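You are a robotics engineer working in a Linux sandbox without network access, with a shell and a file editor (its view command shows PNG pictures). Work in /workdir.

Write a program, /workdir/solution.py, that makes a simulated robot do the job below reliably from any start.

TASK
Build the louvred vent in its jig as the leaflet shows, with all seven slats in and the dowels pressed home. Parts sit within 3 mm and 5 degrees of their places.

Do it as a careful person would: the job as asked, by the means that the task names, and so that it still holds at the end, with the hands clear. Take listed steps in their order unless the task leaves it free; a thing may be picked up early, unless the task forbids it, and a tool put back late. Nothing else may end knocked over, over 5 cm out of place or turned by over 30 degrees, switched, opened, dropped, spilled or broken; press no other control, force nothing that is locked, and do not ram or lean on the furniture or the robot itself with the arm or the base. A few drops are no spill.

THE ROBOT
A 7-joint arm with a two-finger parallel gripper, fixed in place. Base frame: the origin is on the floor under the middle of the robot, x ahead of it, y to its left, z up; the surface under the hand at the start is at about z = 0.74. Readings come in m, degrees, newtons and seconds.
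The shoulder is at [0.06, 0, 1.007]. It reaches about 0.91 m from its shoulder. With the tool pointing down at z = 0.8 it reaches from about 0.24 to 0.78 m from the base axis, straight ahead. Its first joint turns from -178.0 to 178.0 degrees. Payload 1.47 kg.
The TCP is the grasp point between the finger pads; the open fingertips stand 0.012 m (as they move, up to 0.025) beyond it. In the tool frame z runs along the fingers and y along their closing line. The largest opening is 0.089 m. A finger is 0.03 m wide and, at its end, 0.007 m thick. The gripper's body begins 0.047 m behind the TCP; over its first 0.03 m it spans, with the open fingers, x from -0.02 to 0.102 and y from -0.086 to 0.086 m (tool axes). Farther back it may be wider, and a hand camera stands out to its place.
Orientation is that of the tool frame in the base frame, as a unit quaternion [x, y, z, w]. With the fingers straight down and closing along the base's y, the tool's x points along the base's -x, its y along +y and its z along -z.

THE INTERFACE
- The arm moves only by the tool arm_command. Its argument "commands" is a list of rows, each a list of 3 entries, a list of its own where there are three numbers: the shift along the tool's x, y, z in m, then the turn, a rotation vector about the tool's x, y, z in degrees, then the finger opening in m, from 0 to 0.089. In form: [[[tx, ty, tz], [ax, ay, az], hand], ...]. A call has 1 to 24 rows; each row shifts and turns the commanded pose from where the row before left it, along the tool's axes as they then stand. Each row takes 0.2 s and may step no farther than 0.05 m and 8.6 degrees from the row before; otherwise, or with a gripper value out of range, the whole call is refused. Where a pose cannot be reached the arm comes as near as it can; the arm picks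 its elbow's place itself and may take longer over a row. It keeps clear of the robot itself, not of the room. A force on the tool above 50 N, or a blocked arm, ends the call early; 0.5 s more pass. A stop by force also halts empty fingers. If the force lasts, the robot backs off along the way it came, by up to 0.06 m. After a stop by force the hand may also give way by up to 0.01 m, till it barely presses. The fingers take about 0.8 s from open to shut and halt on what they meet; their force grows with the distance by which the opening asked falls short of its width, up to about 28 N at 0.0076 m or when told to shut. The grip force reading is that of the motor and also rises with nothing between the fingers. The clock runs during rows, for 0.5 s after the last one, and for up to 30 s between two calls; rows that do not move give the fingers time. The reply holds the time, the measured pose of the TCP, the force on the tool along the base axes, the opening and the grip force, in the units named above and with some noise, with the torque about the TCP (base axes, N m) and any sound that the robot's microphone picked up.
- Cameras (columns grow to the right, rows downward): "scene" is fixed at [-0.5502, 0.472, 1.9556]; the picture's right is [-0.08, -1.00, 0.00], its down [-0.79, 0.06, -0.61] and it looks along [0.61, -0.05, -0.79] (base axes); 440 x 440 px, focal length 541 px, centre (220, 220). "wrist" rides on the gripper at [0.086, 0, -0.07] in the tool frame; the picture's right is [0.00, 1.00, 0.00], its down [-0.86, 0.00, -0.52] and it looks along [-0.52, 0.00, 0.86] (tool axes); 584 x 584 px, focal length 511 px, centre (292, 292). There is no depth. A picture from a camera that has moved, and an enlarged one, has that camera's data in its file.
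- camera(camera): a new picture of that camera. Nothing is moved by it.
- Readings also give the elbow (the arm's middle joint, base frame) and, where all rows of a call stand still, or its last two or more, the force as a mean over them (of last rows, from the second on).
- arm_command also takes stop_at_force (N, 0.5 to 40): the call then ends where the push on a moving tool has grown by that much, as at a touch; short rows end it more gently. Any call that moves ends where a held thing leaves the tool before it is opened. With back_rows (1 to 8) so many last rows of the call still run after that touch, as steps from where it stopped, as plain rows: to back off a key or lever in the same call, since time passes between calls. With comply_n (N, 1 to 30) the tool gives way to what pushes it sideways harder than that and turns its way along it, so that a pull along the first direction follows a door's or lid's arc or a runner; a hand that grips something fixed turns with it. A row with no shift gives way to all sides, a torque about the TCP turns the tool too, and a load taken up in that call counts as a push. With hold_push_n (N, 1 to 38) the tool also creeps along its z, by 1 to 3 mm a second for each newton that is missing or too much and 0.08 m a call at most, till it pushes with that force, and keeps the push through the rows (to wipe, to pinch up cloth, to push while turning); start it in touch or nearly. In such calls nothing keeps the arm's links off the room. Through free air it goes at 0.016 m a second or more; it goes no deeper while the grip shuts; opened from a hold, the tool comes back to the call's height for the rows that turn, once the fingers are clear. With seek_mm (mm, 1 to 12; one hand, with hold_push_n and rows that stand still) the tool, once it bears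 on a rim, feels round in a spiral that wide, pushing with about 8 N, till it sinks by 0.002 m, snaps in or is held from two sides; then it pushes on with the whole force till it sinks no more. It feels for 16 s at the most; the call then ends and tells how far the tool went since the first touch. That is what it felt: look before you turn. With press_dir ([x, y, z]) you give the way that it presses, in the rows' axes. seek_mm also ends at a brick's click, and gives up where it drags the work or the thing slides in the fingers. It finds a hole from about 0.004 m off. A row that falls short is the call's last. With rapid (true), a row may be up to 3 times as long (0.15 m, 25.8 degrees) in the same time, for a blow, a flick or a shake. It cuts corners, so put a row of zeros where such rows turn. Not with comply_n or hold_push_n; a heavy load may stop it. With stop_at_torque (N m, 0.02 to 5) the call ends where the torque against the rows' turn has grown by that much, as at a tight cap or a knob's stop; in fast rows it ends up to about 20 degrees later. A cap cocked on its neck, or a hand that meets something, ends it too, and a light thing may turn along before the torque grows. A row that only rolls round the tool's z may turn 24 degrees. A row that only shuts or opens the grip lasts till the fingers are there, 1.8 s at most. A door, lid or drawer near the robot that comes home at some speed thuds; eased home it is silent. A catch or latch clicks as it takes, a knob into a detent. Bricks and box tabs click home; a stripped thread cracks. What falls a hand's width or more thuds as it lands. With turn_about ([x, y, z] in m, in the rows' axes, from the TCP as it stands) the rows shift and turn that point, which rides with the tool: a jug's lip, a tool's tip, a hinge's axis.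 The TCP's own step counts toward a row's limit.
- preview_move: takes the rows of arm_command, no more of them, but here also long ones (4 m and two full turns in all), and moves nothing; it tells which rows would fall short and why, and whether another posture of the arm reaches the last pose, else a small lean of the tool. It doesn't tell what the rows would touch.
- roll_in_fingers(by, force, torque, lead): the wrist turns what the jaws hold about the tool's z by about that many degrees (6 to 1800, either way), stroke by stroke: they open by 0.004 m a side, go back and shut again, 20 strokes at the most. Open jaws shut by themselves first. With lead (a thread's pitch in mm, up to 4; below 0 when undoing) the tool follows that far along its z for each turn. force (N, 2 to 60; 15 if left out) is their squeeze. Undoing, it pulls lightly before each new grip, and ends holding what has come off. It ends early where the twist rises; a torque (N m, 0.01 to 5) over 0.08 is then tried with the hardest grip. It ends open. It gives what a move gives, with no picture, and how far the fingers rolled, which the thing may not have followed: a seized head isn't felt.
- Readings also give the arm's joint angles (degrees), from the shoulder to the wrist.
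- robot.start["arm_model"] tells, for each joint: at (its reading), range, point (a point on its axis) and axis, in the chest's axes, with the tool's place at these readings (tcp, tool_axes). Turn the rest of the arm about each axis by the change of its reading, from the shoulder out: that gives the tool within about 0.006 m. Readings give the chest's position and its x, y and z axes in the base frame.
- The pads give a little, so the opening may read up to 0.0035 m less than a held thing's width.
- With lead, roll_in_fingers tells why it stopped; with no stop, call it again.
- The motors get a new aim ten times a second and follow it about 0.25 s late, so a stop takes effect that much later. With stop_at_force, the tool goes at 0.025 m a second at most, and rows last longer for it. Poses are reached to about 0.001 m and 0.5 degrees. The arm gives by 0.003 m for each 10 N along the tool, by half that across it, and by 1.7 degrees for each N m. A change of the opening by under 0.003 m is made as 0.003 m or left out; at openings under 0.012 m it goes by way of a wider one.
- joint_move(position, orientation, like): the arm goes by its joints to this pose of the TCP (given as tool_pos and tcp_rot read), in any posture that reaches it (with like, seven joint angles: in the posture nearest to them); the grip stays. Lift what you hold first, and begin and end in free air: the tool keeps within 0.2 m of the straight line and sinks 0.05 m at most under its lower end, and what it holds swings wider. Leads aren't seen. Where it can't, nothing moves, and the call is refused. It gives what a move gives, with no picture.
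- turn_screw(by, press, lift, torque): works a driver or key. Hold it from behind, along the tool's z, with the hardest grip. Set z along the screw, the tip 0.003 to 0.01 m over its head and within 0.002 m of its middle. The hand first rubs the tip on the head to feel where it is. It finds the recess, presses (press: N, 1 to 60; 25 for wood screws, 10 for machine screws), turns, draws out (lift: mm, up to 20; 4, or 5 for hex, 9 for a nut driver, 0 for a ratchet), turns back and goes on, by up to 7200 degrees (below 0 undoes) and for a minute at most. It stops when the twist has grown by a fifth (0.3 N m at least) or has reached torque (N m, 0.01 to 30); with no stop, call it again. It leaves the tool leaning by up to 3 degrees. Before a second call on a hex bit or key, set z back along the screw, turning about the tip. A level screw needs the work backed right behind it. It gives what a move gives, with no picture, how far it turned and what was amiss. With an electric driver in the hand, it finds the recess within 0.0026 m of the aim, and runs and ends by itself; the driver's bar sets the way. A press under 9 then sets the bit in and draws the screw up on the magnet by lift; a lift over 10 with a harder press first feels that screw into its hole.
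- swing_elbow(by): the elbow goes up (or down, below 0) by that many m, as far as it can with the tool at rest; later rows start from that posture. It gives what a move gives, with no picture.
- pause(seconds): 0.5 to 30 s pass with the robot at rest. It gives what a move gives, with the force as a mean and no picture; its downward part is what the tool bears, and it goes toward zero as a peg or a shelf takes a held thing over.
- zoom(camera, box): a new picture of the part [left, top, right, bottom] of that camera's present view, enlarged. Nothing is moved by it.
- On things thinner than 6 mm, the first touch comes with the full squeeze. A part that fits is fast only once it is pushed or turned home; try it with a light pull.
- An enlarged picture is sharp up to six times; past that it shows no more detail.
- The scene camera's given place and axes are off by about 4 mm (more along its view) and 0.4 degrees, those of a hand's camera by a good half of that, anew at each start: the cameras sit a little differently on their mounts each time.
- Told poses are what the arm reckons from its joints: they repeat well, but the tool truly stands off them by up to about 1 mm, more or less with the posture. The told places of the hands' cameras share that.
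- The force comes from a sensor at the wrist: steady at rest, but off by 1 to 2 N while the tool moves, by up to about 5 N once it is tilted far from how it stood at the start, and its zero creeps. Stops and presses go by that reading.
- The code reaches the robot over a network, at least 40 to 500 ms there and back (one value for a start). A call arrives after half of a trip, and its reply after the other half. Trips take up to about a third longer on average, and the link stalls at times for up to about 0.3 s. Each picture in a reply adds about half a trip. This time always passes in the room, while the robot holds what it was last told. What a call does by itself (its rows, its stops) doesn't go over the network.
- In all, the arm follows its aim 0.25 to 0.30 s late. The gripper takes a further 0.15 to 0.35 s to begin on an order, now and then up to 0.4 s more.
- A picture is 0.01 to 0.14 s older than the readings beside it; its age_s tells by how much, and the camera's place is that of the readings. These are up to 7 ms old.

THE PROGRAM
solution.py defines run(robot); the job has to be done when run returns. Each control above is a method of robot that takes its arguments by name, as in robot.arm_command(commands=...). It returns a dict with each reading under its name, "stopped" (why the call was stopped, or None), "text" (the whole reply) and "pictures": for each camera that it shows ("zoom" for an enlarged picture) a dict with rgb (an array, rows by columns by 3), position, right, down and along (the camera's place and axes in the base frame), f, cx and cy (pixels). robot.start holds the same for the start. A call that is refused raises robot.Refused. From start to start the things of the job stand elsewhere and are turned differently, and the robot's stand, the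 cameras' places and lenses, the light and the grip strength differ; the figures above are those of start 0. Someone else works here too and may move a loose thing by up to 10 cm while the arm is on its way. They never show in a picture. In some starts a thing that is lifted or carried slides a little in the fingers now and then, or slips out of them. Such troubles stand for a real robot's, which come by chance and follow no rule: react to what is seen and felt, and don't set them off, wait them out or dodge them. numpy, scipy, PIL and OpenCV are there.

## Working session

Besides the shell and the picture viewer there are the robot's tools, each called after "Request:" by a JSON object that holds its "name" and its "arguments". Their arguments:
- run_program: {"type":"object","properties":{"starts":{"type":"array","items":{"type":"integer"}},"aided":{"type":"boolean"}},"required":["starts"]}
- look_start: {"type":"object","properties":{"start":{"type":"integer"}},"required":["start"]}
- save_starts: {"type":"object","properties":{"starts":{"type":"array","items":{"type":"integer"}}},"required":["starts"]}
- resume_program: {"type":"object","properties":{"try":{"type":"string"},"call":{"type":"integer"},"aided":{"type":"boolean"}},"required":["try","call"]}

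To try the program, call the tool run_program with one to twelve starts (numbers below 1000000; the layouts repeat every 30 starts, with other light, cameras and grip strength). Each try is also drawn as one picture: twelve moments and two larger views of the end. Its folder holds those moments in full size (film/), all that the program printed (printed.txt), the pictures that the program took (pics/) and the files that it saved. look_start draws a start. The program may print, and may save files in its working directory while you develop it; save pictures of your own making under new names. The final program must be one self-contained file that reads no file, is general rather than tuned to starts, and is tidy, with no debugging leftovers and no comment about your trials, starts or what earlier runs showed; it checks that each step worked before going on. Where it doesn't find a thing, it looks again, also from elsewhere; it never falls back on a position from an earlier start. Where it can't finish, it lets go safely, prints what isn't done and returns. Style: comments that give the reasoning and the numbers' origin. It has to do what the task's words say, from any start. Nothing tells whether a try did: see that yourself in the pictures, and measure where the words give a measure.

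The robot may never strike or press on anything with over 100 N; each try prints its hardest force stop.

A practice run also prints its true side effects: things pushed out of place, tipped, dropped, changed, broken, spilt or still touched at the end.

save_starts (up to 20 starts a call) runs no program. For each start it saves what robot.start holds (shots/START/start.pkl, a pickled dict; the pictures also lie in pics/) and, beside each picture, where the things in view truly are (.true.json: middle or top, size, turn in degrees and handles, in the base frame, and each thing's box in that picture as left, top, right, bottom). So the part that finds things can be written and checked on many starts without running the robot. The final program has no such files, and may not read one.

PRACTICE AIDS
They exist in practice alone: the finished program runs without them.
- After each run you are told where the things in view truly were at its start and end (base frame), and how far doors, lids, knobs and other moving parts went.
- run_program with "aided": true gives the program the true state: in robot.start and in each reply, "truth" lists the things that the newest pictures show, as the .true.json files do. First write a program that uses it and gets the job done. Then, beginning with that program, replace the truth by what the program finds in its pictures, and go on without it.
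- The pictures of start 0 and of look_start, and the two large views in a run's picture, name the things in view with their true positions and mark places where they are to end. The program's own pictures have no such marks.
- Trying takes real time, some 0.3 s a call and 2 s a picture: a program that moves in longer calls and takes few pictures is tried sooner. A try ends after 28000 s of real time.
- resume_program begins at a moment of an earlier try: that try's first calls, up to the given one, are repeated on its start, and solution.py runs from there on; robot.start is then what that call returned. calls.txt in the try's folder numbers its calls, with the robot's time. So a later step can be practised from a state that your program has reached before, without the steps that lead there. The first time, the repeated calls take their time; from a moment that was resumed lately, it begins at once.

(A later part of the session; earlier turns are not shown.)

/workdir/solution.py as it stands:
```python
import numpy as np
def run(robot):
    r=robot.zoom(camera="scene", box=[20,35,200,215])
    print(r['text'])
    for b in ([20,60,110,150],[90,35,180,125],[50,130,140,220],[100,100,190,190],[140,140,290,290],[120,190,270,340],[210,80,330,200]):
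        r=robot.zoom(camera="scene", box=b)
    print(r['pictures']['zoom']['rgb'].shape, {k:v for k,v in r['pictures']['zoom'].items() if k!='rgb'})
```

View /workdir/pics/z1.png

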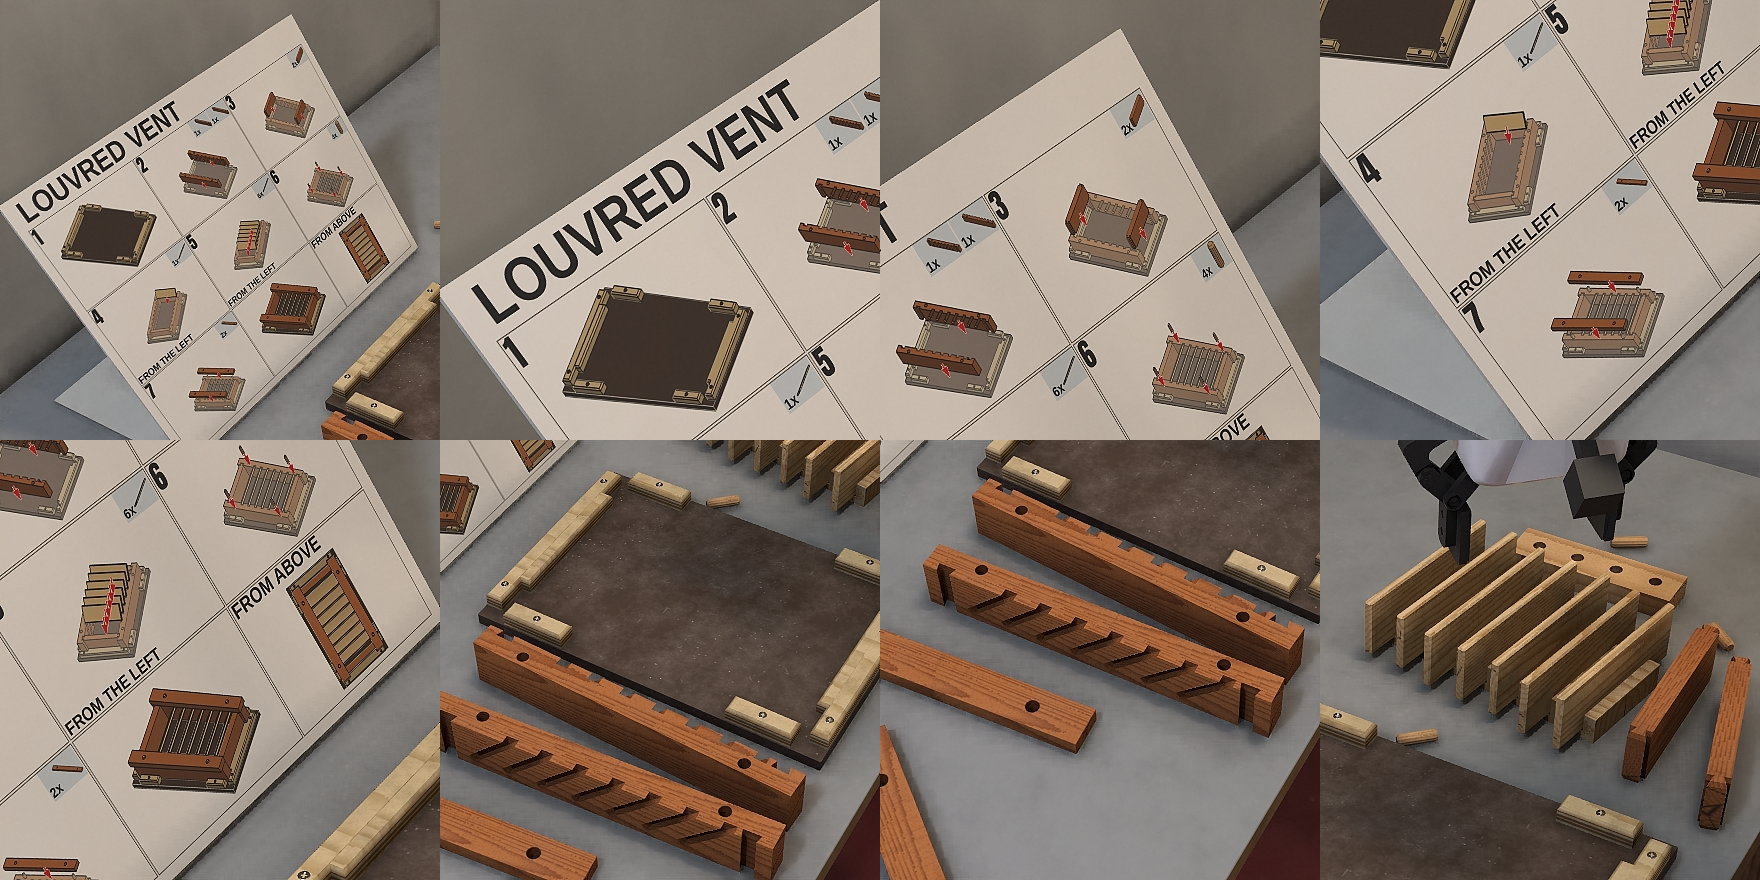

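View /workdir/runs/003_start1/film.png

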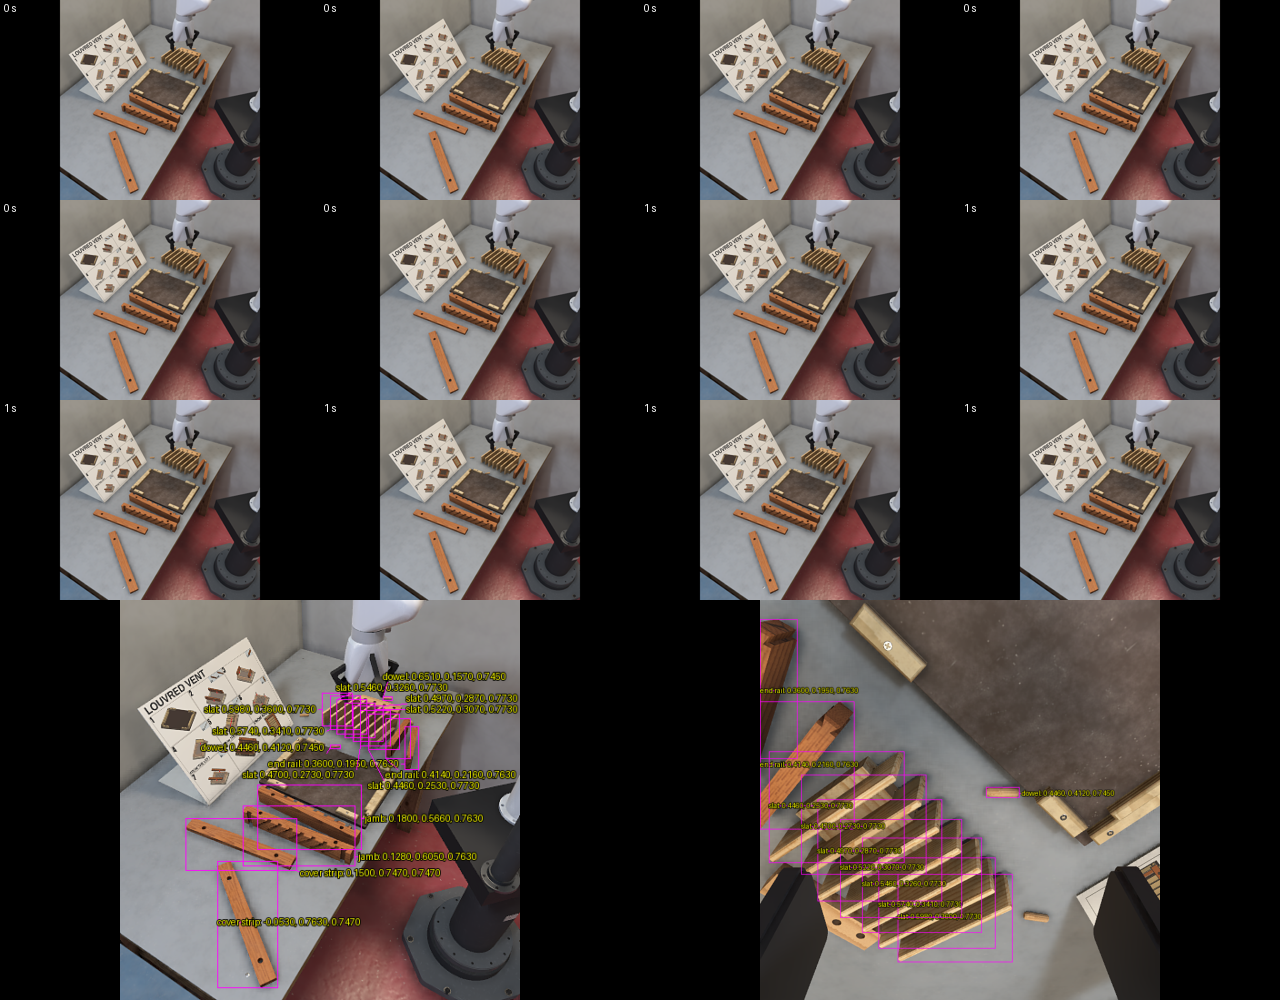

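```bash
cd /workdir; ls runs/003_start1/film; python3 - <<'E'
import json,pickle,numpy as np
np.set_printoptions(precision=3,suppress=True,linewidth=200)
for i in range(20):
    d=pickle.load(open(f'shots/{i}/start.pkl','rb'))
    t=json.load(open(f'shots/{i}/pics/000_scene.true.json'))['things']
    print(i,d['tool_pos'],d['chest position'],d['joint angles'],d['pictures']['scene']['position'],d['pictures']['scene']['f'],d['pictures']['wrist']['f'],d['pictures']['wrist']['rgb'].shape)
    s=[x for x in t if x['name']=='slat']
    print('   ',[(x['name'][:3],*x['centre'][:2],x['yaw']) for x in t if x['name']!='slat'])
    print('   ',len(s),s[0]['centre'],s[-1]['centre'],s[0]['yaw'], set((x['name'],*x['size']) for x in t)if i in(0,5,11,17) else '')
E
```

```text
00_0s.png
01_0s.png
02_0s.png
03_0s.png
04_0s.png
05_0s.png
06_1s.png
07_1s.png
08_1s.png
09_1s.png
10_1s.png
11_1s.png
0 [0.3444, 0.1431, 1.0634] [0.0, -0.0002, 1.0069] [61.8, -35.9, -25.5, 129.5, -14.7, 83.8, -137.8] [-0.55   0.472  1.956] 540.6 510.8 (584, 584, 3)
    [('jam', 0.227, 0.441, -137.0), ('end', 0.417, 0.106, 55.0), ('cov', 0.097, 0.594, -137.0), ('jam', 0.265, 0.621, 56.0), ('end', 0.543, -0.032, 167.0), ('cov', 0.114, 0.751, 45.0), ('dow', 0.357, 0.192, 132.0), ('dow', 0.696, 0.191, -138.0), ('dow', 0.744, 0.023, 51.0)]
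    7 [0.626, 0.286, 0.773] [0.494, 0.155, 0.773] -45.0 {('jamb', 0.3, 0.024, 0.046), ('end rail', 0.018, 0.153, 0.046), ('dowel', 0.01, 0.01, 0.032), ('slat', 0.153, 0.007, 0.05), ('cover strip', 0.3, 0.034, 0.014)}
1 [0.3554, 0.3691, 0.9839] [-0.0001, -0.0, 1.0069] [50.2, 0.0, 1.1, 114.2, 0.0, 65.8, -128.6] [-0.488  0.699  1.566] 443.8 510.8 (584, 584, 3)
    [('jam', 0.18, 0.566, -137.0), ('end', 0.36, 0.195, -120.0), ('cov', 0.15, 0.747, 51.0), ('jam', 0.128, 0.605, -131.0), ('end', 0.414, 0.216, 46.0), ('cov', -0.053, 0.763, -169.0), ('dow', 0.651, 0.157, -13.0), ('dow', 0.446, 0.412, -2.0), ('dow', 0.63, 0.467, -12.0)]
    7 [0.598, 0.36, 0.773] [0.446, 0.253, 0.773] -55.0 
2 [0.4117, 0.1501, 1.0004] [0.0, -0.0, 1.0069] [72.4, -25.4, -42.5, 129.1, -17.8, 71.1, -141.2] [-0.242  0.74   1.863] 566.8 510.8 (584, 584, 3)
    [('jam', 0.411, 0.221, 172.0), ('end', 0.283, -0.209, -172.0), ('cov', 0.41, 0.365, 9.0), ('jam', 0.486, 0.516, -175.0), ('end', 0.339, -0.163, 7.0), ('cov', 0.44, 0.447, 2.0), ('dow', 0.372, -0.345, -161.0), ('sla', 0.492, -0.182, -87.0), ('lea', 0.804, 0.11, -87.0)]
    7 [0.585, -0.178, 0.773] [0.399, -0.187, 0.773] -87.0 
3 [0.1837, 0.3597, 1.0725] [0.0, -0.0, 1.0071] [70.2, -19.2, 0.7, 118.9, 0.1, 80.2, -109.5] [-0.821  0.859  1.623] 602.9 510.8 (584, 584, 3)
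    [('jam', 0.239, 0.486, 38.0), ('end', 0.405, 0.096, -4.0), ('cov', 0.176, 0.629, 43.0), ('jam', 0.203, 0.553, -131.0), ('end', 0.54, 0.001, 29.0), ('cov', 0.029, 0.729, 178.0), ('dow', 0.608, 0.368, 74.0), ('dow', 0.421, 0.248, 157.0), ('dow', 0.669, 0.335, 175.0)]
    7 [0.632, 0.269, 0.773] [0.488, 0.151, 0.773] -51.0 
4 [0.512, 0.0317, 1.0063] [0.0002, -0.0001, 1.007] [95.3, -33.7, -75.2, 113.4, -33.2, 78.6, -149.6] [-0.73   0.452  1.702] 554.2 510.8 (584, 584, 3)
    [('jam', 0.217, 0.429, -138.0), ('end', 0.413, 0.074, 44.0), ('cov', 0.099, 0.558, 46.0), ('jam', 0.214, 0.517, -128.0), ('end', 0.503, 0.043, 43.0), ('cov', 0.189, 0.741, 47.0), ('dow', 0.698, 0.405, -32.0), ('dow', 0.395, 0.155, 80.0), ('dow', 0.361, 0.069, -109.0)]
    7 [0.608, 0.277, 0.773] [0.496, 0.129, 0.773] -37.0 
5 [0.1572, 0.4631, 1.0242] [-0.0, -0.0001, 1.0069] [77.5, -1.0, 0.6, 108.7, 0.0, 72.4, -101.9] [ 0.191 -0.334  1.993] 581.5 510.8 (584, 584, 3)
    [('jam', 0.112, 0.541, -131.0), ('end', 0.38, 0.104, -142.0), ('cov', 0.03, 0.631, 45.0), ('jam', 0.069, 0.59, -137.0), ('end', 0.421, 0.166, 52.0), ('cov', -0.012, 0.705, 55.0), ('dow', 0.529, 0.036, 99.0), ('dow', 0.62, 0.122, -63.0), ('dow', 0.352, 0.25, -19.0)]
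    7 [0.607, 0.358, 0.773] [0.439, 0.278, 0.773] -65.0 {('jamb', 0.3, 0.024, 0.046), ('end rail', 0.018, 0.153, 0.046), ('dowel', 0.01, 0.01, 0.032), ('slat', 0.153, 0.007, 0.05), ('cover strip', 0.3, 0.034, 0.014)}
6 [0.4535, 0.0932, 0.9995] [0.0001, 0.0001, 1.007] [94.1, -41.3, -63.6, 123.3, -36.8, 80.3, -135.2] [-0.339  0.654  1.553] 432.8 510.8 (584, 584, 3)
    [('jam', 0.18, 0.504, 43.0), ('end', 0.322, 0.127, 43.0), ('cov', 0.081, 0.626, 46.0), ('jam', 0.173, 0.616, -144.0), ('end', 0.594, -0.031, 129.0), ('cov', 0.006, 0.665, -133.0), ('dow', 0.522, 0.129, -5.0), ('dow', 0.718, 0.211, -132.0), ('dow', 0.364, 0.219, 100.0)]
    7 [0.601, 0.332, 0.773] [0.454, 0.217, 0.773] -52.0 
7 [0.429, 0.121, 1.0056] [-0.0002, 0.0001, 1.0068] [91.6, -38.9, -58.1, 125.8, -32.9, 79.3, -132.9] [-0.309  1.287  1.945] 604.4 510.8 (584, 584, 3)
    [('jam', 0.424, 0.172, 179.0), ('end', 0.3, -0.299, -178.0), ('cov', 0.402, 0.378, 169.0), ('jam', 0.461, 0.271, -4.0), ('end', 0.365, -0.239, 1.0), ('cov', 0.549, 0.486, -173.0), ('lea', 0.744, 0.077, -91.0)]
    7 [0.598, -0.271, 0.773] [0.419, -0.219, 0.773] -106.0 
8 [0.4495, 0.2876, 1.0255] [-0.0001, 0.0001, 1.007] [33.2, 1.1, 3.3, 106.0, -0.1, 72.9, -143.5] [-0.322  0.788  1.99 ] 555.8 510.8 (584, 584, 3)
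    [('jam', 0.228, 0.526, -133.0), ('end', 0.616, 0.026, 42.0), ('cov', 0.133, 0.586, 47.0), ('jam', 0.195, 0.563, -135.0), ('end', 0.491, 0.204, 32.0), ('cov', 0.105, 0.737, -131.0), ('dow', 0.382, 0.168, 6.0), ('dow', 0.475, 0.105, 167.0), ('dow', 0.574, 0.379, -3.0)]
    7 [0.718, 0.343, 0.773] [0.584, 0.215, 0.773] -46.0 
9 [0.4591, 0.1993, 1.0399] [0.0001, 0.0001, 1.007] [27.3, -6.4, -0.7, 111.9, -0.1, 74.5, -153.4] [-0.325  0.478  1.66 ] 426.9 510.8 (584, 584, 3)
    [('jam', 0.182, 0.61, -137.0), ('end', 0.559, 0.09, 132.0), ('cov', 0.041, 0.738, 48.0), ('jam', 0.079, 0.678, -141.0), ('end', 0.33, 0.271, 24.0), ('cov', -0.021, 0.77, 43.0), ('dow', 0.235, 0.276, -98.0), ('dow', 0.674, 0.445, 135.0), ('dow', 0.585, 0.569, -126.0)]
    7 [0.54, 0.424, 0.773] [0.391, 0.314, 0.773] -54.0 
10 [0.3898, -0.3469, 1.0611] [-0.0, -0.0002, 1.007] [-44.8, -0.1, -1.5, 101.6, -0.3, 78.5, 133.7] [0.06  0.619 1.738] 447.1 510.8 (584, 584, 3)
    [('jam', 0.509, 0.264, 3.0), ('end', 0.296, -0.223, -4.0), ('cov', 0.451, 0.388, 3.0), ('jam', 0.486, 0.324, -178.0), ('end', 0.349, -0.335, -7.0), ('cov', 0.418, 0.538, -38.0), ('dow', 0.63, -0.154, 26.0), ('dow', 0.268, -0.049, 156.0), ('dow', 0.284, -0.341, -174.0)]
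    7 [0.571, -0.189, 0.773] [0.389, -0.149, 0.773] -103.0 
11 [0.4445, -0.1297, 0.9874] [-0.0001, 0.0001, 1.007] [-104.9, -48.7, 65.8, 123.8, 43.7, 83.6, 124.8] [0.036 0.956 1.926] 604.4 510.8 (584, 584, 3)
    [('jam', 0.481, 0.433, 12.0), ('end', 0.314, 0.176, 173.0), ('cov', 0.536, 0.619, -1.0), ('jam', 0.491, 0.519, -176.0), ('end', 0.386, -0.098, 178.0), ('cov', 0.472, 0.689, 179.0), ('dow', 0.656, -0.092, 20.0), ('dow', 0.661, -0.171, 13.0), ('dow', 0.739, -0.011, -24.0)]
    7 [0.644, 0.021, 0.773] [0.461, 0.057, 0.773] -101.0 {('jamb', 0.3, 0.024, 0.046), ('end rail', 0.018, 0.153, 0.046), ('dowel', 0.01, 0.01, 0.032), ('slat', 0.153, 0.007, 0.05), ('cover strip', 0.3, 0.034, 0.014)}
12 [0.2227, -0.3385, 1.0281] [-0.0001, -0.0001, 1.007] [-64.7, -19.9, 0.3, 126.8, 0.2, 73.1, 115.6] [-0.122  0.867  1.821] 601.2 510.8 (584, 584, 3)
    [('jam', 0.407, 0.156, 177.0), ('end', 0.305, -0.228, 8.0), ('cov', 0.564, 0.335, 179.0), ('jam', 0.453, 0.256, -178.0), ('end', 0.354, -0.194, -1.0), ('cov', 0.576, 0.44, -4.0), ('dow', 0.363, -0.416, -141.0), ('dow', 0.26, -0.259, 166.0), ('dow', 0.581, -0.421, 13.0)]
    7 [0.603, -0.215, 0.773] [0.418, -0.224, 0.773] -87.0 
13 [0.4471, 0.1195, 1.023] [-0.0, 0.0001, 1.0072] [96.6, -39.2, -61.4, 120.2, -34.0, 82.6, -133.3] [-0.589  0.596  1.884] 536.3 510.8 (584, 584, 3)
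    [('jam', 0.209, 0.52, -138.0), ('end', 0.409, 0.129, 54.0), ('cov', 0.117, 0.661, 46.0), ('jam', 0.15, 0.613, -132.0), ('end', 0.381, 0.254, 136.0), ('cov', 0.145, 0.812, 38.0), ('dow', 0.722, 0.258, 143.0), ('dow', 0.548, 0.079, -128.0), ('dow', 0.478, 0.179, 115.0)]
    7 [0.628, 0.367, 0.773] [0.502, 0.23, 0.773] -43.0 
14 [0.3955, 0.0483, 1.0632] [0.0001, -0.0001, 1.0071] [81.1, -50.2, -47.2, 124.3, -34.3, 94.1, -136.2] [-0.724  0.493  1.789] 533.1 510.8 (584, 584, 3)
    [('jam', 0.193, 0.584, -154.0), ('end', 0.28, 0.256, 131.0), ('cov', 0.048, 0.664, -132.0), ('jam', 0.171, 0.702, -135.0), ('end', 0.459, 0.504, 48.0), ('cov', -0.011, 0.761, -135.0), ('dow', 0.447, 0.393, 146.0), ('dow', 0.388, 0.176, -147.0), ('dow', 0.573, 0.17, -45.0)]
    7 [0.563, 0.346, 0.773] [0.43, 0.216, 0.773] -46.0 
15 [0.4624, -0.0258, 1.0338] [-0.0001, 0.0002, 1.0071] [81.1, 60.3, -119.8, 116.6, 49.8, 99.4, 132.9] [0.13  0.864 1.642] 463.6 510.8 (584, 584, 3)
    [('jam', 0.479, 0.43, 8.0), ('end', 0.403, -0.203, -179.0), ('cov', 0.5, 0.585, 1.0), ('jam', 0.476, 0.529, 177.0), ('end', 0.392, 0.019, 18.0), ('cov', 0.558, 0.695, 174.0), ('dow', 0.332, 0.128, -136.0), ('dow', 0.737, 0.003, 136.0), ('dow', 0.741, -0.101, 107.0)]
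    7 [0.647, 0.067, 0.773] [0.464, 0.037, 0.773] -81.0 
16 [0.0269, 0.4703, 1.0813] [0.0001, -0.0, 1.0069] [93.7, -1.4, 0.3, 99.8, 0.0, 81.6, -86.0] [ 0.348 -0.322  1.52 ] 428.3 510.8 (584, 584, 3)
    [('jam', 0.406, 0.569, 133.0), ('end', 0.348, 0.135, -141.0), ('cov', 0.076, 0.686, 36.0), ('jam', 0.105, 0.545, -132.0), ('end', 0.419, 0.146, 46.0), ('cov', 0.172, 0.514, 50.0), ('dow', 0.494, 0.005, -68.0), ('dow', 0.789, 0.371, 118.0), ('dow', 0.33, 0.225, -148.0)]
    7 [0.566, 0.361, 0.773] [0.437, 0.228, 0.773] -44.0 
17 [0.3463, 0.1276, 1.0355] [-0.0001, 0.0001, 1.0069] [68.1, -40.5, -32.5, 134.4, -20.6, 81.9, -134.6] [ 0.216 -0.368  1.75 ] 487.3 510.8 (584, 584, 3)
    [('jam', 0.427, 0.349, 176.0), ('end', 0.296, -0.093, 1.0), ('cov', 0.535, 0.489, -176.0), ('jam', 0.423, 0.415, 179.0), ('end', 0.351, -0.047, -3.0), ('cov', 0.565, 0.608, -159.0), ('dow', 0.376, -0.21, 158.0), ('dow', 0.646, -0.287, 19.0), ('dow', 0.67, -0.094, -160.0)]
    7 [0.595, -0.09, 0.773] [0.409, -0.09, 0.773] -90.0 {('jamb', 0.3, 0.024, 0.046), ('end rail', 0.018, 0.153, 0.046), ('dowel', 0.01, 0.01, 0.032), ('slat', 0.153, 0.007, 0.05), ('cover strip', 0.3, 0.034, 0.014)}
18 [0.4457, 0.1236, 1.0362] [0.0, -0.0001, 1.007] [92.6, -34.3, -58.7, 118.8, -29.2, 81.9, -136.5] [-0.328  0.521  1.552] 449.2 510.8 (584, 584, 3)
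    [('jam', 0.201, 0.46, -126.0), ('end', 0.415, 0.076, 36.0), ('cov', 0.117, 0.59, 46.0), ('jam', 0.198, 0.575, -131.0), ('end', 0.454, 0.167, 28.0), ('cov', 0.069, 0.635, 40.0), ('dow', 0.619, 0.148, 17.0), ('dow', 0.759, 0.305, 136.0), ('dow', 0.562, 0.091, -84.0)]
    7 [0.628, 0.348, 0.773] [0.503, 0.211, 0.773] -42.0 
19 [0.2194, 0.3611, 1.0237] [0.0, -0.0, 1.0071] [63.4, -16.1, 2.5, 124.2, 0.7, 72.0, -114.4] [-0.449  0.808  1.406] 432.7 510.8 (584, 584, 3)
    [('jam', 0.187, 0.573, -124.0), ('end', 0.453, 0.109, -141.0), ('cov', 0.059, 0.673, 44.0), ('jam', 0.125, 0.657, 44.0), ('end', 0.4, 0.236, 43.0), ('cov', 0.062, 0.799, 38.0), ('dow', 0.327, 0.241, 97.0), ('dow', 0.673, 0.518, 19.0), ('dow', 0.498, 0.454, -32.0)]
    7 [0.595, 0.393, 0.773] [0.472, 0.254, 0.773] -41.0 
```

View /workdir/pics/m2.png

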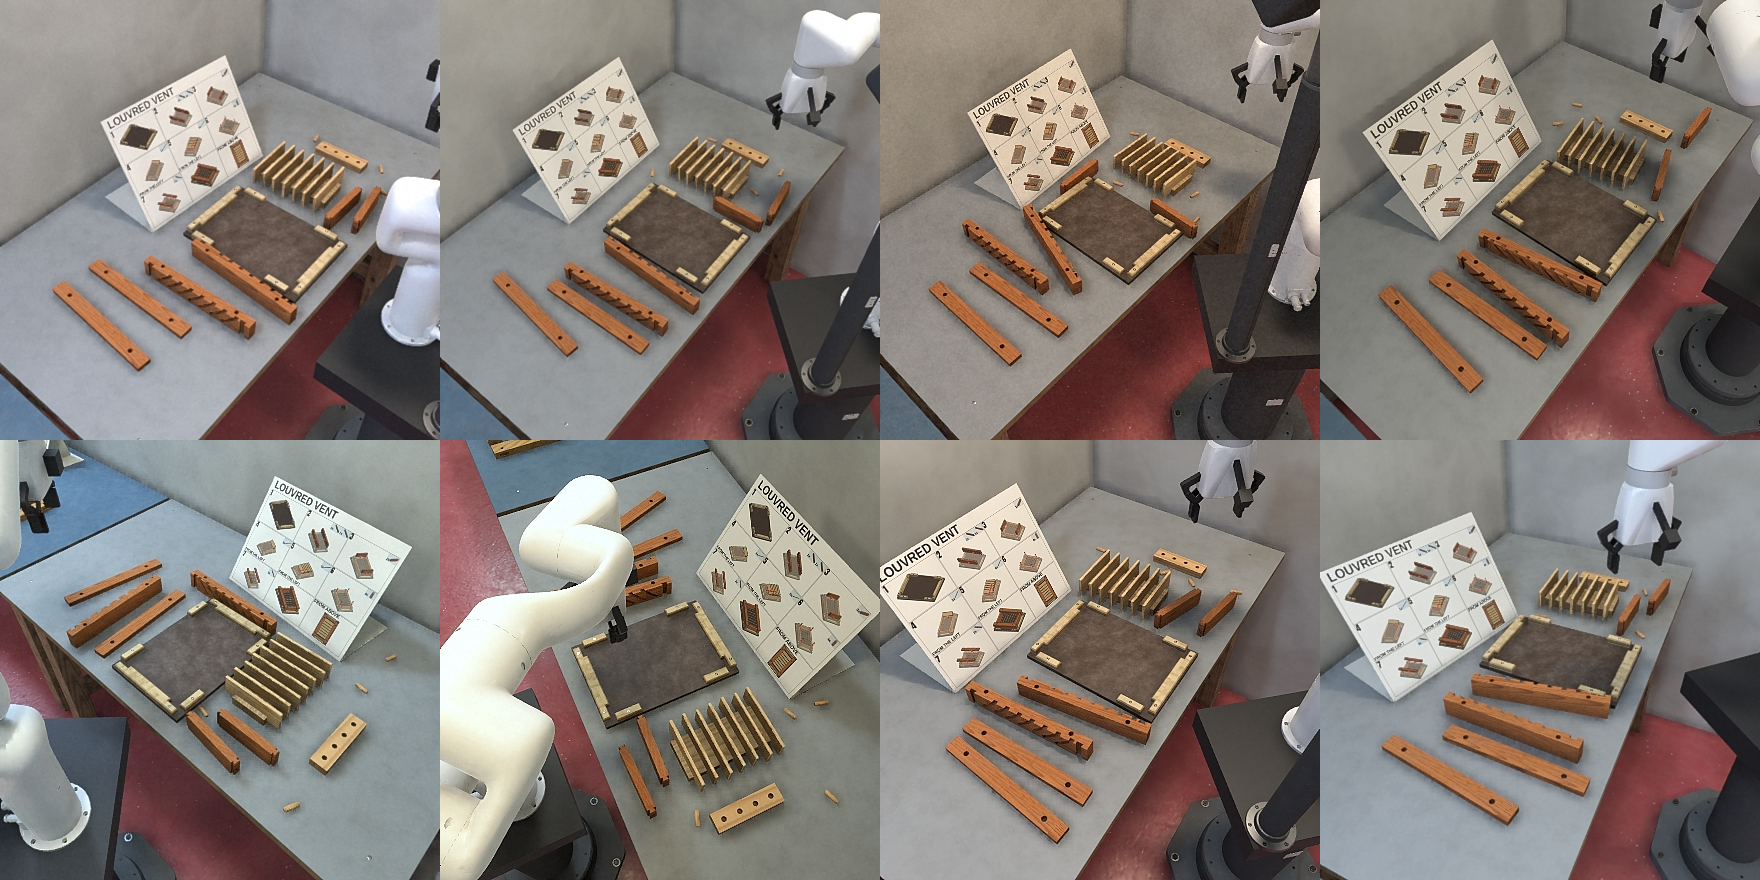

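```bash
cd /workdir; python3 - <<'E'
import json,pickle,numpy as np
np.set_printoptions(precision=4,suppress=True,linewidth=200)
seen=set()
for i in range(20):
  for c in('scene','wrist'):
    t=json.load(open(f'shots/{i}/pics/000_{c}.true.json'))['things']
    for x in t:
        if x['name'] not in('jamb','end rail','cover strip','slat','dowel'): print(i,c,x)
for i in range(20):
    d=pickle.load(open(f'shots/{i}/start.pkl','rb'))
    from scipy.spatial.transform import Rotation as Ro
    R=Ro.from_quat(d['tcp_rot']).as_matrix(); w=d['pictures']['wrist']
    if i<6: print(R.T@(w['position']-d['tool_pos']),R.T@w['right'],R.T@w['down'],R.T@w['along'],w['f'])
    m=d['arm_model']
    if i<3: print(m['range'],np.array(m['point']))
E
```

```text
2 scene {'name': 'slat block', 'centre': [0.492, -0.182, 0.752], 'size': [0.09, 0.216, 0.024], 'yaw': -87.0, 'tilt': 0, 'foot_top_z': [0.74, 0.764], 'box': [270, 157, 339, 208]}
2 scene {'name': 'leaflet', 'centre': [0.804, 0.11, 0.873], 'size': [0.42, 0.193, 0.265], 'yaw': -87.0, 'tilt': 0, 'foot_top_z': [0.74, 1.005], 'box': [58, 54, 211, 224]}
2 wrist {'name': 'slat block', 'centre': [0.492, -0.182, 0.752], 'size': [0.09, 0.216, 0.024], 'yaw': -87.0, 'tilt': 0, 'foot_top_z': [0.74, 0.764]}
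2 wrist {'name': 'leaflet', 'centre': [0.804, 0.11, 0.873], 'size': [0.42, 0.193, 0.265], 'yaw': -87.0, 'tilt': 0, 'foot_top_z': [0.74, 1.005], 'box': [65, 454, 496, 584]}
7 scene {'name': 'leaflet', 'centre': [0.744, 0.077, 0.873], 'size': [0.42, 0.193, 0.265], 'yaw': -91.0, 'tilt': 0, 'foot_top_z': [0.74, 1.005], 'box': [104, 100, 231, 246]}
7 wrist {'name': 'leaflet', 'centre': [0.744, 0.077, 0.873], 'size': [0.42, 0.193, 0.265], 'yaw': -91.0, 'tilt': 0, 'foot_top_z': [0.74, 1.005], 'box': [0, 392, 521, 584]}
14 scene {'name': 'dowel block', 'centre': [0.573, 0.17, 0.75], 'size': [0.04, 0.15, 0.02], 'yaw': -45.0, 'tilt': 0, 'foot_top_z': [0.74, 0.76], 'box': [283, 138, 331, 169]}
14 wrist {'name': 'dowel block', 'centre': [0.573, 0.17, 0.75], 'size': [0.04, 0.15, 0.02], 'yaw': -45.0, 'tilt': 0, 'foot_top_z': [0.74, 0.76], 'box': [359, 249, 502, 385]}
[ 0.0856  0.0001 -0.0695] [-0.0013  1.      0.0006] [-0.8557 -0.0008 -0.5174] [-0.5174 -0.0011  0.8557] 510.8
[[-175.0, 175.0], [-116.0, 118.0], [-175.0, 175.0], [-3.0, 181.0], [-175.0, 175.0], [-95.0, 178.0], [-175.0, 175.0]] [[ 0.06    0.      0.    ]
 [ 0.06    0.      0.    ]
 [-0.0211 -0.1513  0.2374]
 [ 0.0169 -0.1282  0.2652]
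 [ 0.288   0.0918  0.3031]
 [ 0.288   0.0918  0.3031]
 [ 0.3443  0.143   0.2062]]
[ 0.0855  0.     -0.0697] [-0.0001  1.     -0.0006] [-0.8557 -0.0004 -0.5175] [-0.5175  0.0005  0.8557] 510.8
[[-175.0, 175.0], [-116.0, 118.0], [-175.0, 175.0], [-3.0, 181.0], [-175.0, 175.0], [-95.0, 178.0], [-175.0, 175.0]] [[ 0.06    0.      0.    ]
 [ 0.06    0.      0.    ]
 [ 0.0599 -0.0001  0.293 ]
 [ 0.0927  0.0409  0.293 ]
 [ 0.3079  0.3096  0.2238]
 [ 0.3079  0.3096  0.2238]
 [ 0.3555  0.3689  0.1268]]
[ 0.0856  0.0001 -0.0698] [-0.002   1.      0.0036] [-0.8554  0.0001 -0.518 ] [-0.518  -0.0041  0.8554] 510.8
[[-175.0, 175.0], [-116.0, 118.0], [-175.0, 175.0], [-3.0, 181.0], [-175.0, 175.0], [-95.0, 178.0], [-175.0, 175.0]] [[ 0.06    0.      0.    ]
 [ 0.06    0.      0.    ]
 [ 0.0221 -0.1198  0.2647]
 [ 0.0664 -0.0971  0.2813]
 [ 0.3525  0.1023  0.2402]
 [ 0.3525  0.1023  0.2402]
 [ 0.4117  0.15    0.1432]]
[ 0.0857  0.0002 -0.0699] [0.0007 1.     0.0007] [-0.8563  0.001  -0.5167] [-0.5166 -0.0002  0.8562] 510.8
[ 0.0858 -0.     -0.0694] [0.0006 1.     0.0007] [-0.8545  0.0009 -0.5194] [-0.5194 -0.0003  0.8545] 510.8
[ 0.0858  0.     -0.0696] [-0.0001  1.     -0.0012] [-0.8548 -0.0007 -0.519 ] [-0.519   0.001   0.8548] 510.8
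```

```bash
mkdir -p /workdir/dev; cd /workdir; cat > dev/xbase.py <<'E'
import numpy as np, pickle
from scipy.spatial.transform import Rotation as Ro
np.set_printoptions(precision=4,suppress=True,linewidth=200)
CAM_P=np.array([0.0857,0,-0.0697]); a=np.radians(31.2)
CAM_R=np.array([[0,1,0],[-np.cos(a),0,-np.sin(a)],[-np.sin(a),0,np.cos(a)]]).T
def rz(d): return Ro.from_euler('z',d,degrees=True).as_matrix()
def ry(d): return Ro.from_euler('y',d,degrees=True).as_matrix()
def rx(d): return Ro.from_euler('x',d,degrees=True).as_matrix()
def down(yaw,tilt=0):
    # yaw: heading the camera looks to; tilt>0: fingers point forward along that heading
    return rz(yaw)@ry(180-tilt)
class X:
    def __init__(s,robot):
        s.r=robot; s.last=robot.start; s.w=robot.start['width']; s.w=min(s.w,0.089); s.log=[]
    @property
    def p(s): return np.array(s.last['tool_pos'])
    @property
    def R(s): return Ro.from_quat(s.last['tcp_rot']).as_matrix()
    def go(s,p,R,w=None,v=0.04,av=8,**k):
        if w is not None: s.w=w
        p0,R0=s.p,s.R; p=np.array(p,float)
        rv=Ro.from_matrix(R0.T@R).as_rotvec()
        n=int(max(1,np.ceil(np.linalg.norm(p-p0)/v),np.ceil(np.degrees(np.linalg.norm(rv))/av)))
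        rows=[]
        for i in range(n):
            Ri=R0@Ro.from_rotvec(rv*i/n).as_matrix()
            rows.append([(Ri.T@(p-p0)/n).tolist(),np.degrees(rv/n).tolist(),s.w])
        for i in range(0,n,24):
            s.last=s.r.arm_command(commands=rows[i:i+24],**k)
            if s.last['stopped']: print('STOP',s.last['stopped']); break
        print('go',p,'err',(s.p-p)*1e3,np.degrees(Ro.from_matrix(R.T@s.R).as_rotvec()),'q',s.last['joint angles'],'F',s.last['ft_force'],'t',s.last['time_s'])
        return s.last
    def view(s,tgt,yaw,pitch,dist):
        # camera looks along heading yaw, pitch below horizontal
        R=down(yaw,(90-pitch)-31.2)
        al=R@CAM_R[:,2]
        p=np.array(tgt)-al*dist-R@CAM_P
        return p,R
    def snap(s,tag,box=None):
        r=s.r.camera(camera='wrist') if box is None else s.r.zoom(camera='wrist',box=box)
        pic=r['pictures']['wrist' if box is None else 'zoom']
        s.log.append((tag,pic,r.get('truth')))
        return pic
    def save(s): pickle.dump(s.log,open('log.pkl','wb'))
E
cat dev/xbase.py > solution.py; cat >> solution.py <<'E'
def run(robot):
    x=X(robot)
    print(robot.start['truth'])
    r=robot.arm_command(commands=[[[0,0,0],[0,0,0],0.089]]); print(r['text'], r.keys(), r['pictures'].keys())
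    # leaflet
    p,R=x.view([0.80,0.11,0.875],3,35,0.47); x.go(p,R)
    x.snap('leaf')
    for i in range(3):
        for j in range(3):
            x.snap('leaf%d%d'%(i,j),[60+j*155,150+i*95-30,60+j*155+155,150+i*95+125])
    # jig
    p,R=x.view([0.50,0.04,0.75],3,90,0.40); x.go(p,R); x.snap('jig')
    for b in([0,0,292,292],[292,0,584,292],[0,292,292,584],[292,292,584,584]): x.snap('jigq',b)
    x.save()
E
```

```text
(no output)
```

Request:
{"name": "run_program", "arguments": {"starts": [2], "aided": true}}

```text
start 2: the program ran to its end; ended at 11 s after 18 calls; force stops 0; side effects: none; picture: runs/004_start2/film.png
truly, at the start (base frame, m): jamb middle [0.411, 0.221, 0.763], turned 172.0 degrees; end rail middle [0.283, -0.209, 0.763], turned -172.0 degrees; cover strip middle [0.41, 0.365, 0.747], turned 9.0 degrees; jamb middle [0.486, 0.516, 0.763], turned -175.0 degrees; end rail middle [0.339, -0.163, 0.763], turned 7.0 degrees; cover strip middle [0.44, 0.447, 0.747], turned 2.0 degrees; slat middle [0.585, -0.178, 0.773], turned -87.0 degrees; slat middle [0.554, -0.181, 0.773], turned -87.0 degrees; slat middle [0.523, -0.179, 0.773], turned -87.0 degrees; slat middle [0.492, -0.182, 0.773], turned -87.0 degrees; slat middle [0.461, -0.186, 0.773], turned -87.0 degrees; slat middle [0.43, -0.183, 0.773], turned -87.0 degrees; slat middle [0.399, -0.187, 0.773], turned -87.0 degrees; dowel middle [0.372, -0.345, 0.745], turned -161.0 degrees; slat block middle [0.492, -0.182, 0.752], turned -87.0 degrees; leaflet middle [0.804, 0.11, 0.873], turned -87.0 degrees
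truly, at the end (base frame, m): jamb middle [0.411, 0.221, 0.763], turned 172.0 degrees; end rail middle [0.283, -0.209, 0.763], turned -172.0 degrees; cover strip middle [0.41, 0.365, 0.747], turned 9.0 degrees; jamb middle [0.486, 0.516, 0.763], turned -175.0 degrees; end rail middle [0.339, -0.163, 0.763], turned 7.0 degrees; cover strip middle [0.44, 0.447, 0.747], turned 2.0 degrees; slat middle [0.585, -0.178, 0.773], turned -87.0 degrees; slat middle [0.554, -0.181, 0.773], turned -87.0 degrees; slat middle [0.523, -0.179, 0.773], turned -87.0 degrees; slat middle [0.492, -0.182, 0.773], turned -87.0 degrees; slat middle [0.461, -0.186, 0.773], turned -87.0 degrees; slat middle [0.43, -0.183, 0.773], turned -87.0 degrees; slat middle [0.399, -0.187, 0.773], turned -87.0 degrees; dowel middle [0.372, -0.345, 0.745], turned -161.0 degrees; leaflet middle [0.804, 0.11, 0.873], turned -87.0 degrees; slat block middle [0.492, -0.182, 0.752], turned -87.0 degrees
': [0.44, 0.447, 0.747], 'size': [0.3, 0.034, 0.014], 'yaw': 2.0, 'tilt': 0, 'foot_top_z': [0.74, 0.754]}, {'name': 'slat', 'centre': [0.585, -0.178, 0.773], 'size': [0.153, 0.007, 0.05], 'yaw': -87.0, 'tilt': 0, 'foot_top_z': [0.748, 0.798]}, {'name': 'slat', 'centre': [0.554, -0.181, 0.773], 'size': [0.153, 0.007, 0.05], 'yaw': -87.0, 'tilt': 0, 'foot_top_z': [0.748, 0.798]}, {'name': 'slat', 'centre': [0.523, -0.179, 0.773], 'size': [0.153, 0.007, 0.05], 'yaw': -87.0, 'tilt': 0, 'foot_top_z': [0.748, 0.798]}, {'name': 'slat', 'centre': [0.492, -0.182, 0.773], 'size': [0.153, 0.007, 0.05], 'yaw': -87.0, 'tilt': 0, 'foot_top_z': [0.748, 0.798]}, {'name': 'slat', 'centre': [0.461, -0.186, 0.773], 'size': [0.153, 0.007, 0.05], 'yaw': -87.0, 'tilt': 0, 'foot_top_z': [0.748, 0.798]}, {'name': 'slat', 'centre':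 [0.43, -0.183, 0.773], 'size': [0.153, 0.007, 0.05], 'yaw': -87.0, 'tilt': 0, 'foot_top_z': [0.748, 0.798]}, {'name': 'slat', 'centre': [0.399, -0.187, 0.773], 'size': [0.153, 0.007, 0.05], 'yaw': -87.0, 'tilt': 0, 'foot_top_z': [0.748, 0.798]}, {'name': 'dowel', 'centre': [0.372, -0.345, 0.745], 'size': [0.01, 0.01, 0.032], 'yaw': -161.0, 'tilt': 90, 'foot_top_z': [0.74, 0.75]}, {'name': 'slat block', 'centre': [0.492, -0.182, 0.752], 'size': [0.09, 0.216, 0.024], 'yaw': -87.0, 'tilt': 0, 'foot_top_z': [0.74, 0.764]}, {'name': 'leaflet', 'centre': [0.804, 0.11, 0.873], 'size': [0.42, 0.193, 0.265], 'yaw': -87.0, 'tilt': 0, 'foot_top_z': [0.74, 1.005]}]
time_s: 0.9
tool_pos: [0.4116, 0.1502, 1.0004]
tcp_rot: [0.0, 1.0, 0.0, 0.0]
ft_force: [0.0, -0.1, 0.1]
mean force: [0.0, -0.02, 0.01]
torque: [0.01, 0.0, 0.0]
width: 0.0887
grip_force: 0.1
joint angles: [72.4, -25.4, -42.5, 129.1, -17.8, 71.1, -141.2]
elbow: [0.066, -0.0971, 1.2881]
joints allow a turn about the tool's z of: [330.0, -70.0]
chest position: [0.0, -0.0, 1.0069]
chest axes: [[1.0, 0.0, 0.0], [0.0, 1.0, 0.0], [0.0, 0.0, 1.0]] dict_keys(['stopped', 'text', 'time_s', 'tool_pos', 'tcp_rot', 'ft_force', 'mean force', 'torque', 'width', 'grip_force', 'joint angles', 'elbow', "joints allow a turn about the tool's z of", 'chest position', 'chest axes', 'truth', 'pictures']) dict_keys([])
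go [0.5219 0.0954 1.1154] err [ 0.3807 -0.1264  0.3079] [0.1678 0.1267 0.0361] q [67.1, -27.8, -42.4, 118.7, -30.8, 62.4, -148.7] F [-0.2, 0.9, -0.4] t 2.7
go [0.5371 0.0419 1.046 ] err [-0.5473  1.1532 -0.6862] [ 0.0501  0.0123 -0.198 ] q [151.7, -44.1, -117.1, 59.4, -26.7, 124.5, -157.1] F [0.2, -0.4, 0.1] t 9.3
```

```bash
cd /workdir; cat > dev/mont.py <<'E'
import sys,pickle,cv2,numpy as np
def mont(ims,cols,out,size=None):
    if size: ims=[cv2.resize(i,(size,size),interpolation=cv2.INTER_AREA) for i in ims]
    ims=list(ims)
    while len(ims)%cols: ims.append(np.zeros_like(ims[0]))
    m=np.vstack([np.hstack(ims[r:r+cols]) for r in range(0,len(ims),cols)])
    cv2.imwrite(out,m[:,:,::-1])
if __name__=='__main__':
    import glob
    run=glob.glob('/workdir/runs/%03d_*'%int(sys.argv[1]))[0]
    L=pickle.load(open(run+'/log.pkl','rb'))
    idx=eval(sys.argv[2]); print([L[i][0] for i in idx])
    mont([L[i][1]['rgb'] for i in idx],int(sys.argv[3]),'/workdir/pics/v.png',int(sys.argv[4]) if len(sys.argv)>4 else None)
E
ls runs/004_start2; python3 dev/mont.py 4 'range(1,10)' 3
```

```text
calls.txt
film
film.png
log.pkl
pics
printed.txt
solution.py
['leaf00', 'leaf01', 'leaf02', 'leaf10', 'leaf11', 'leaf12', 'leaf20', 'leaf21', 'leaf22']
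```

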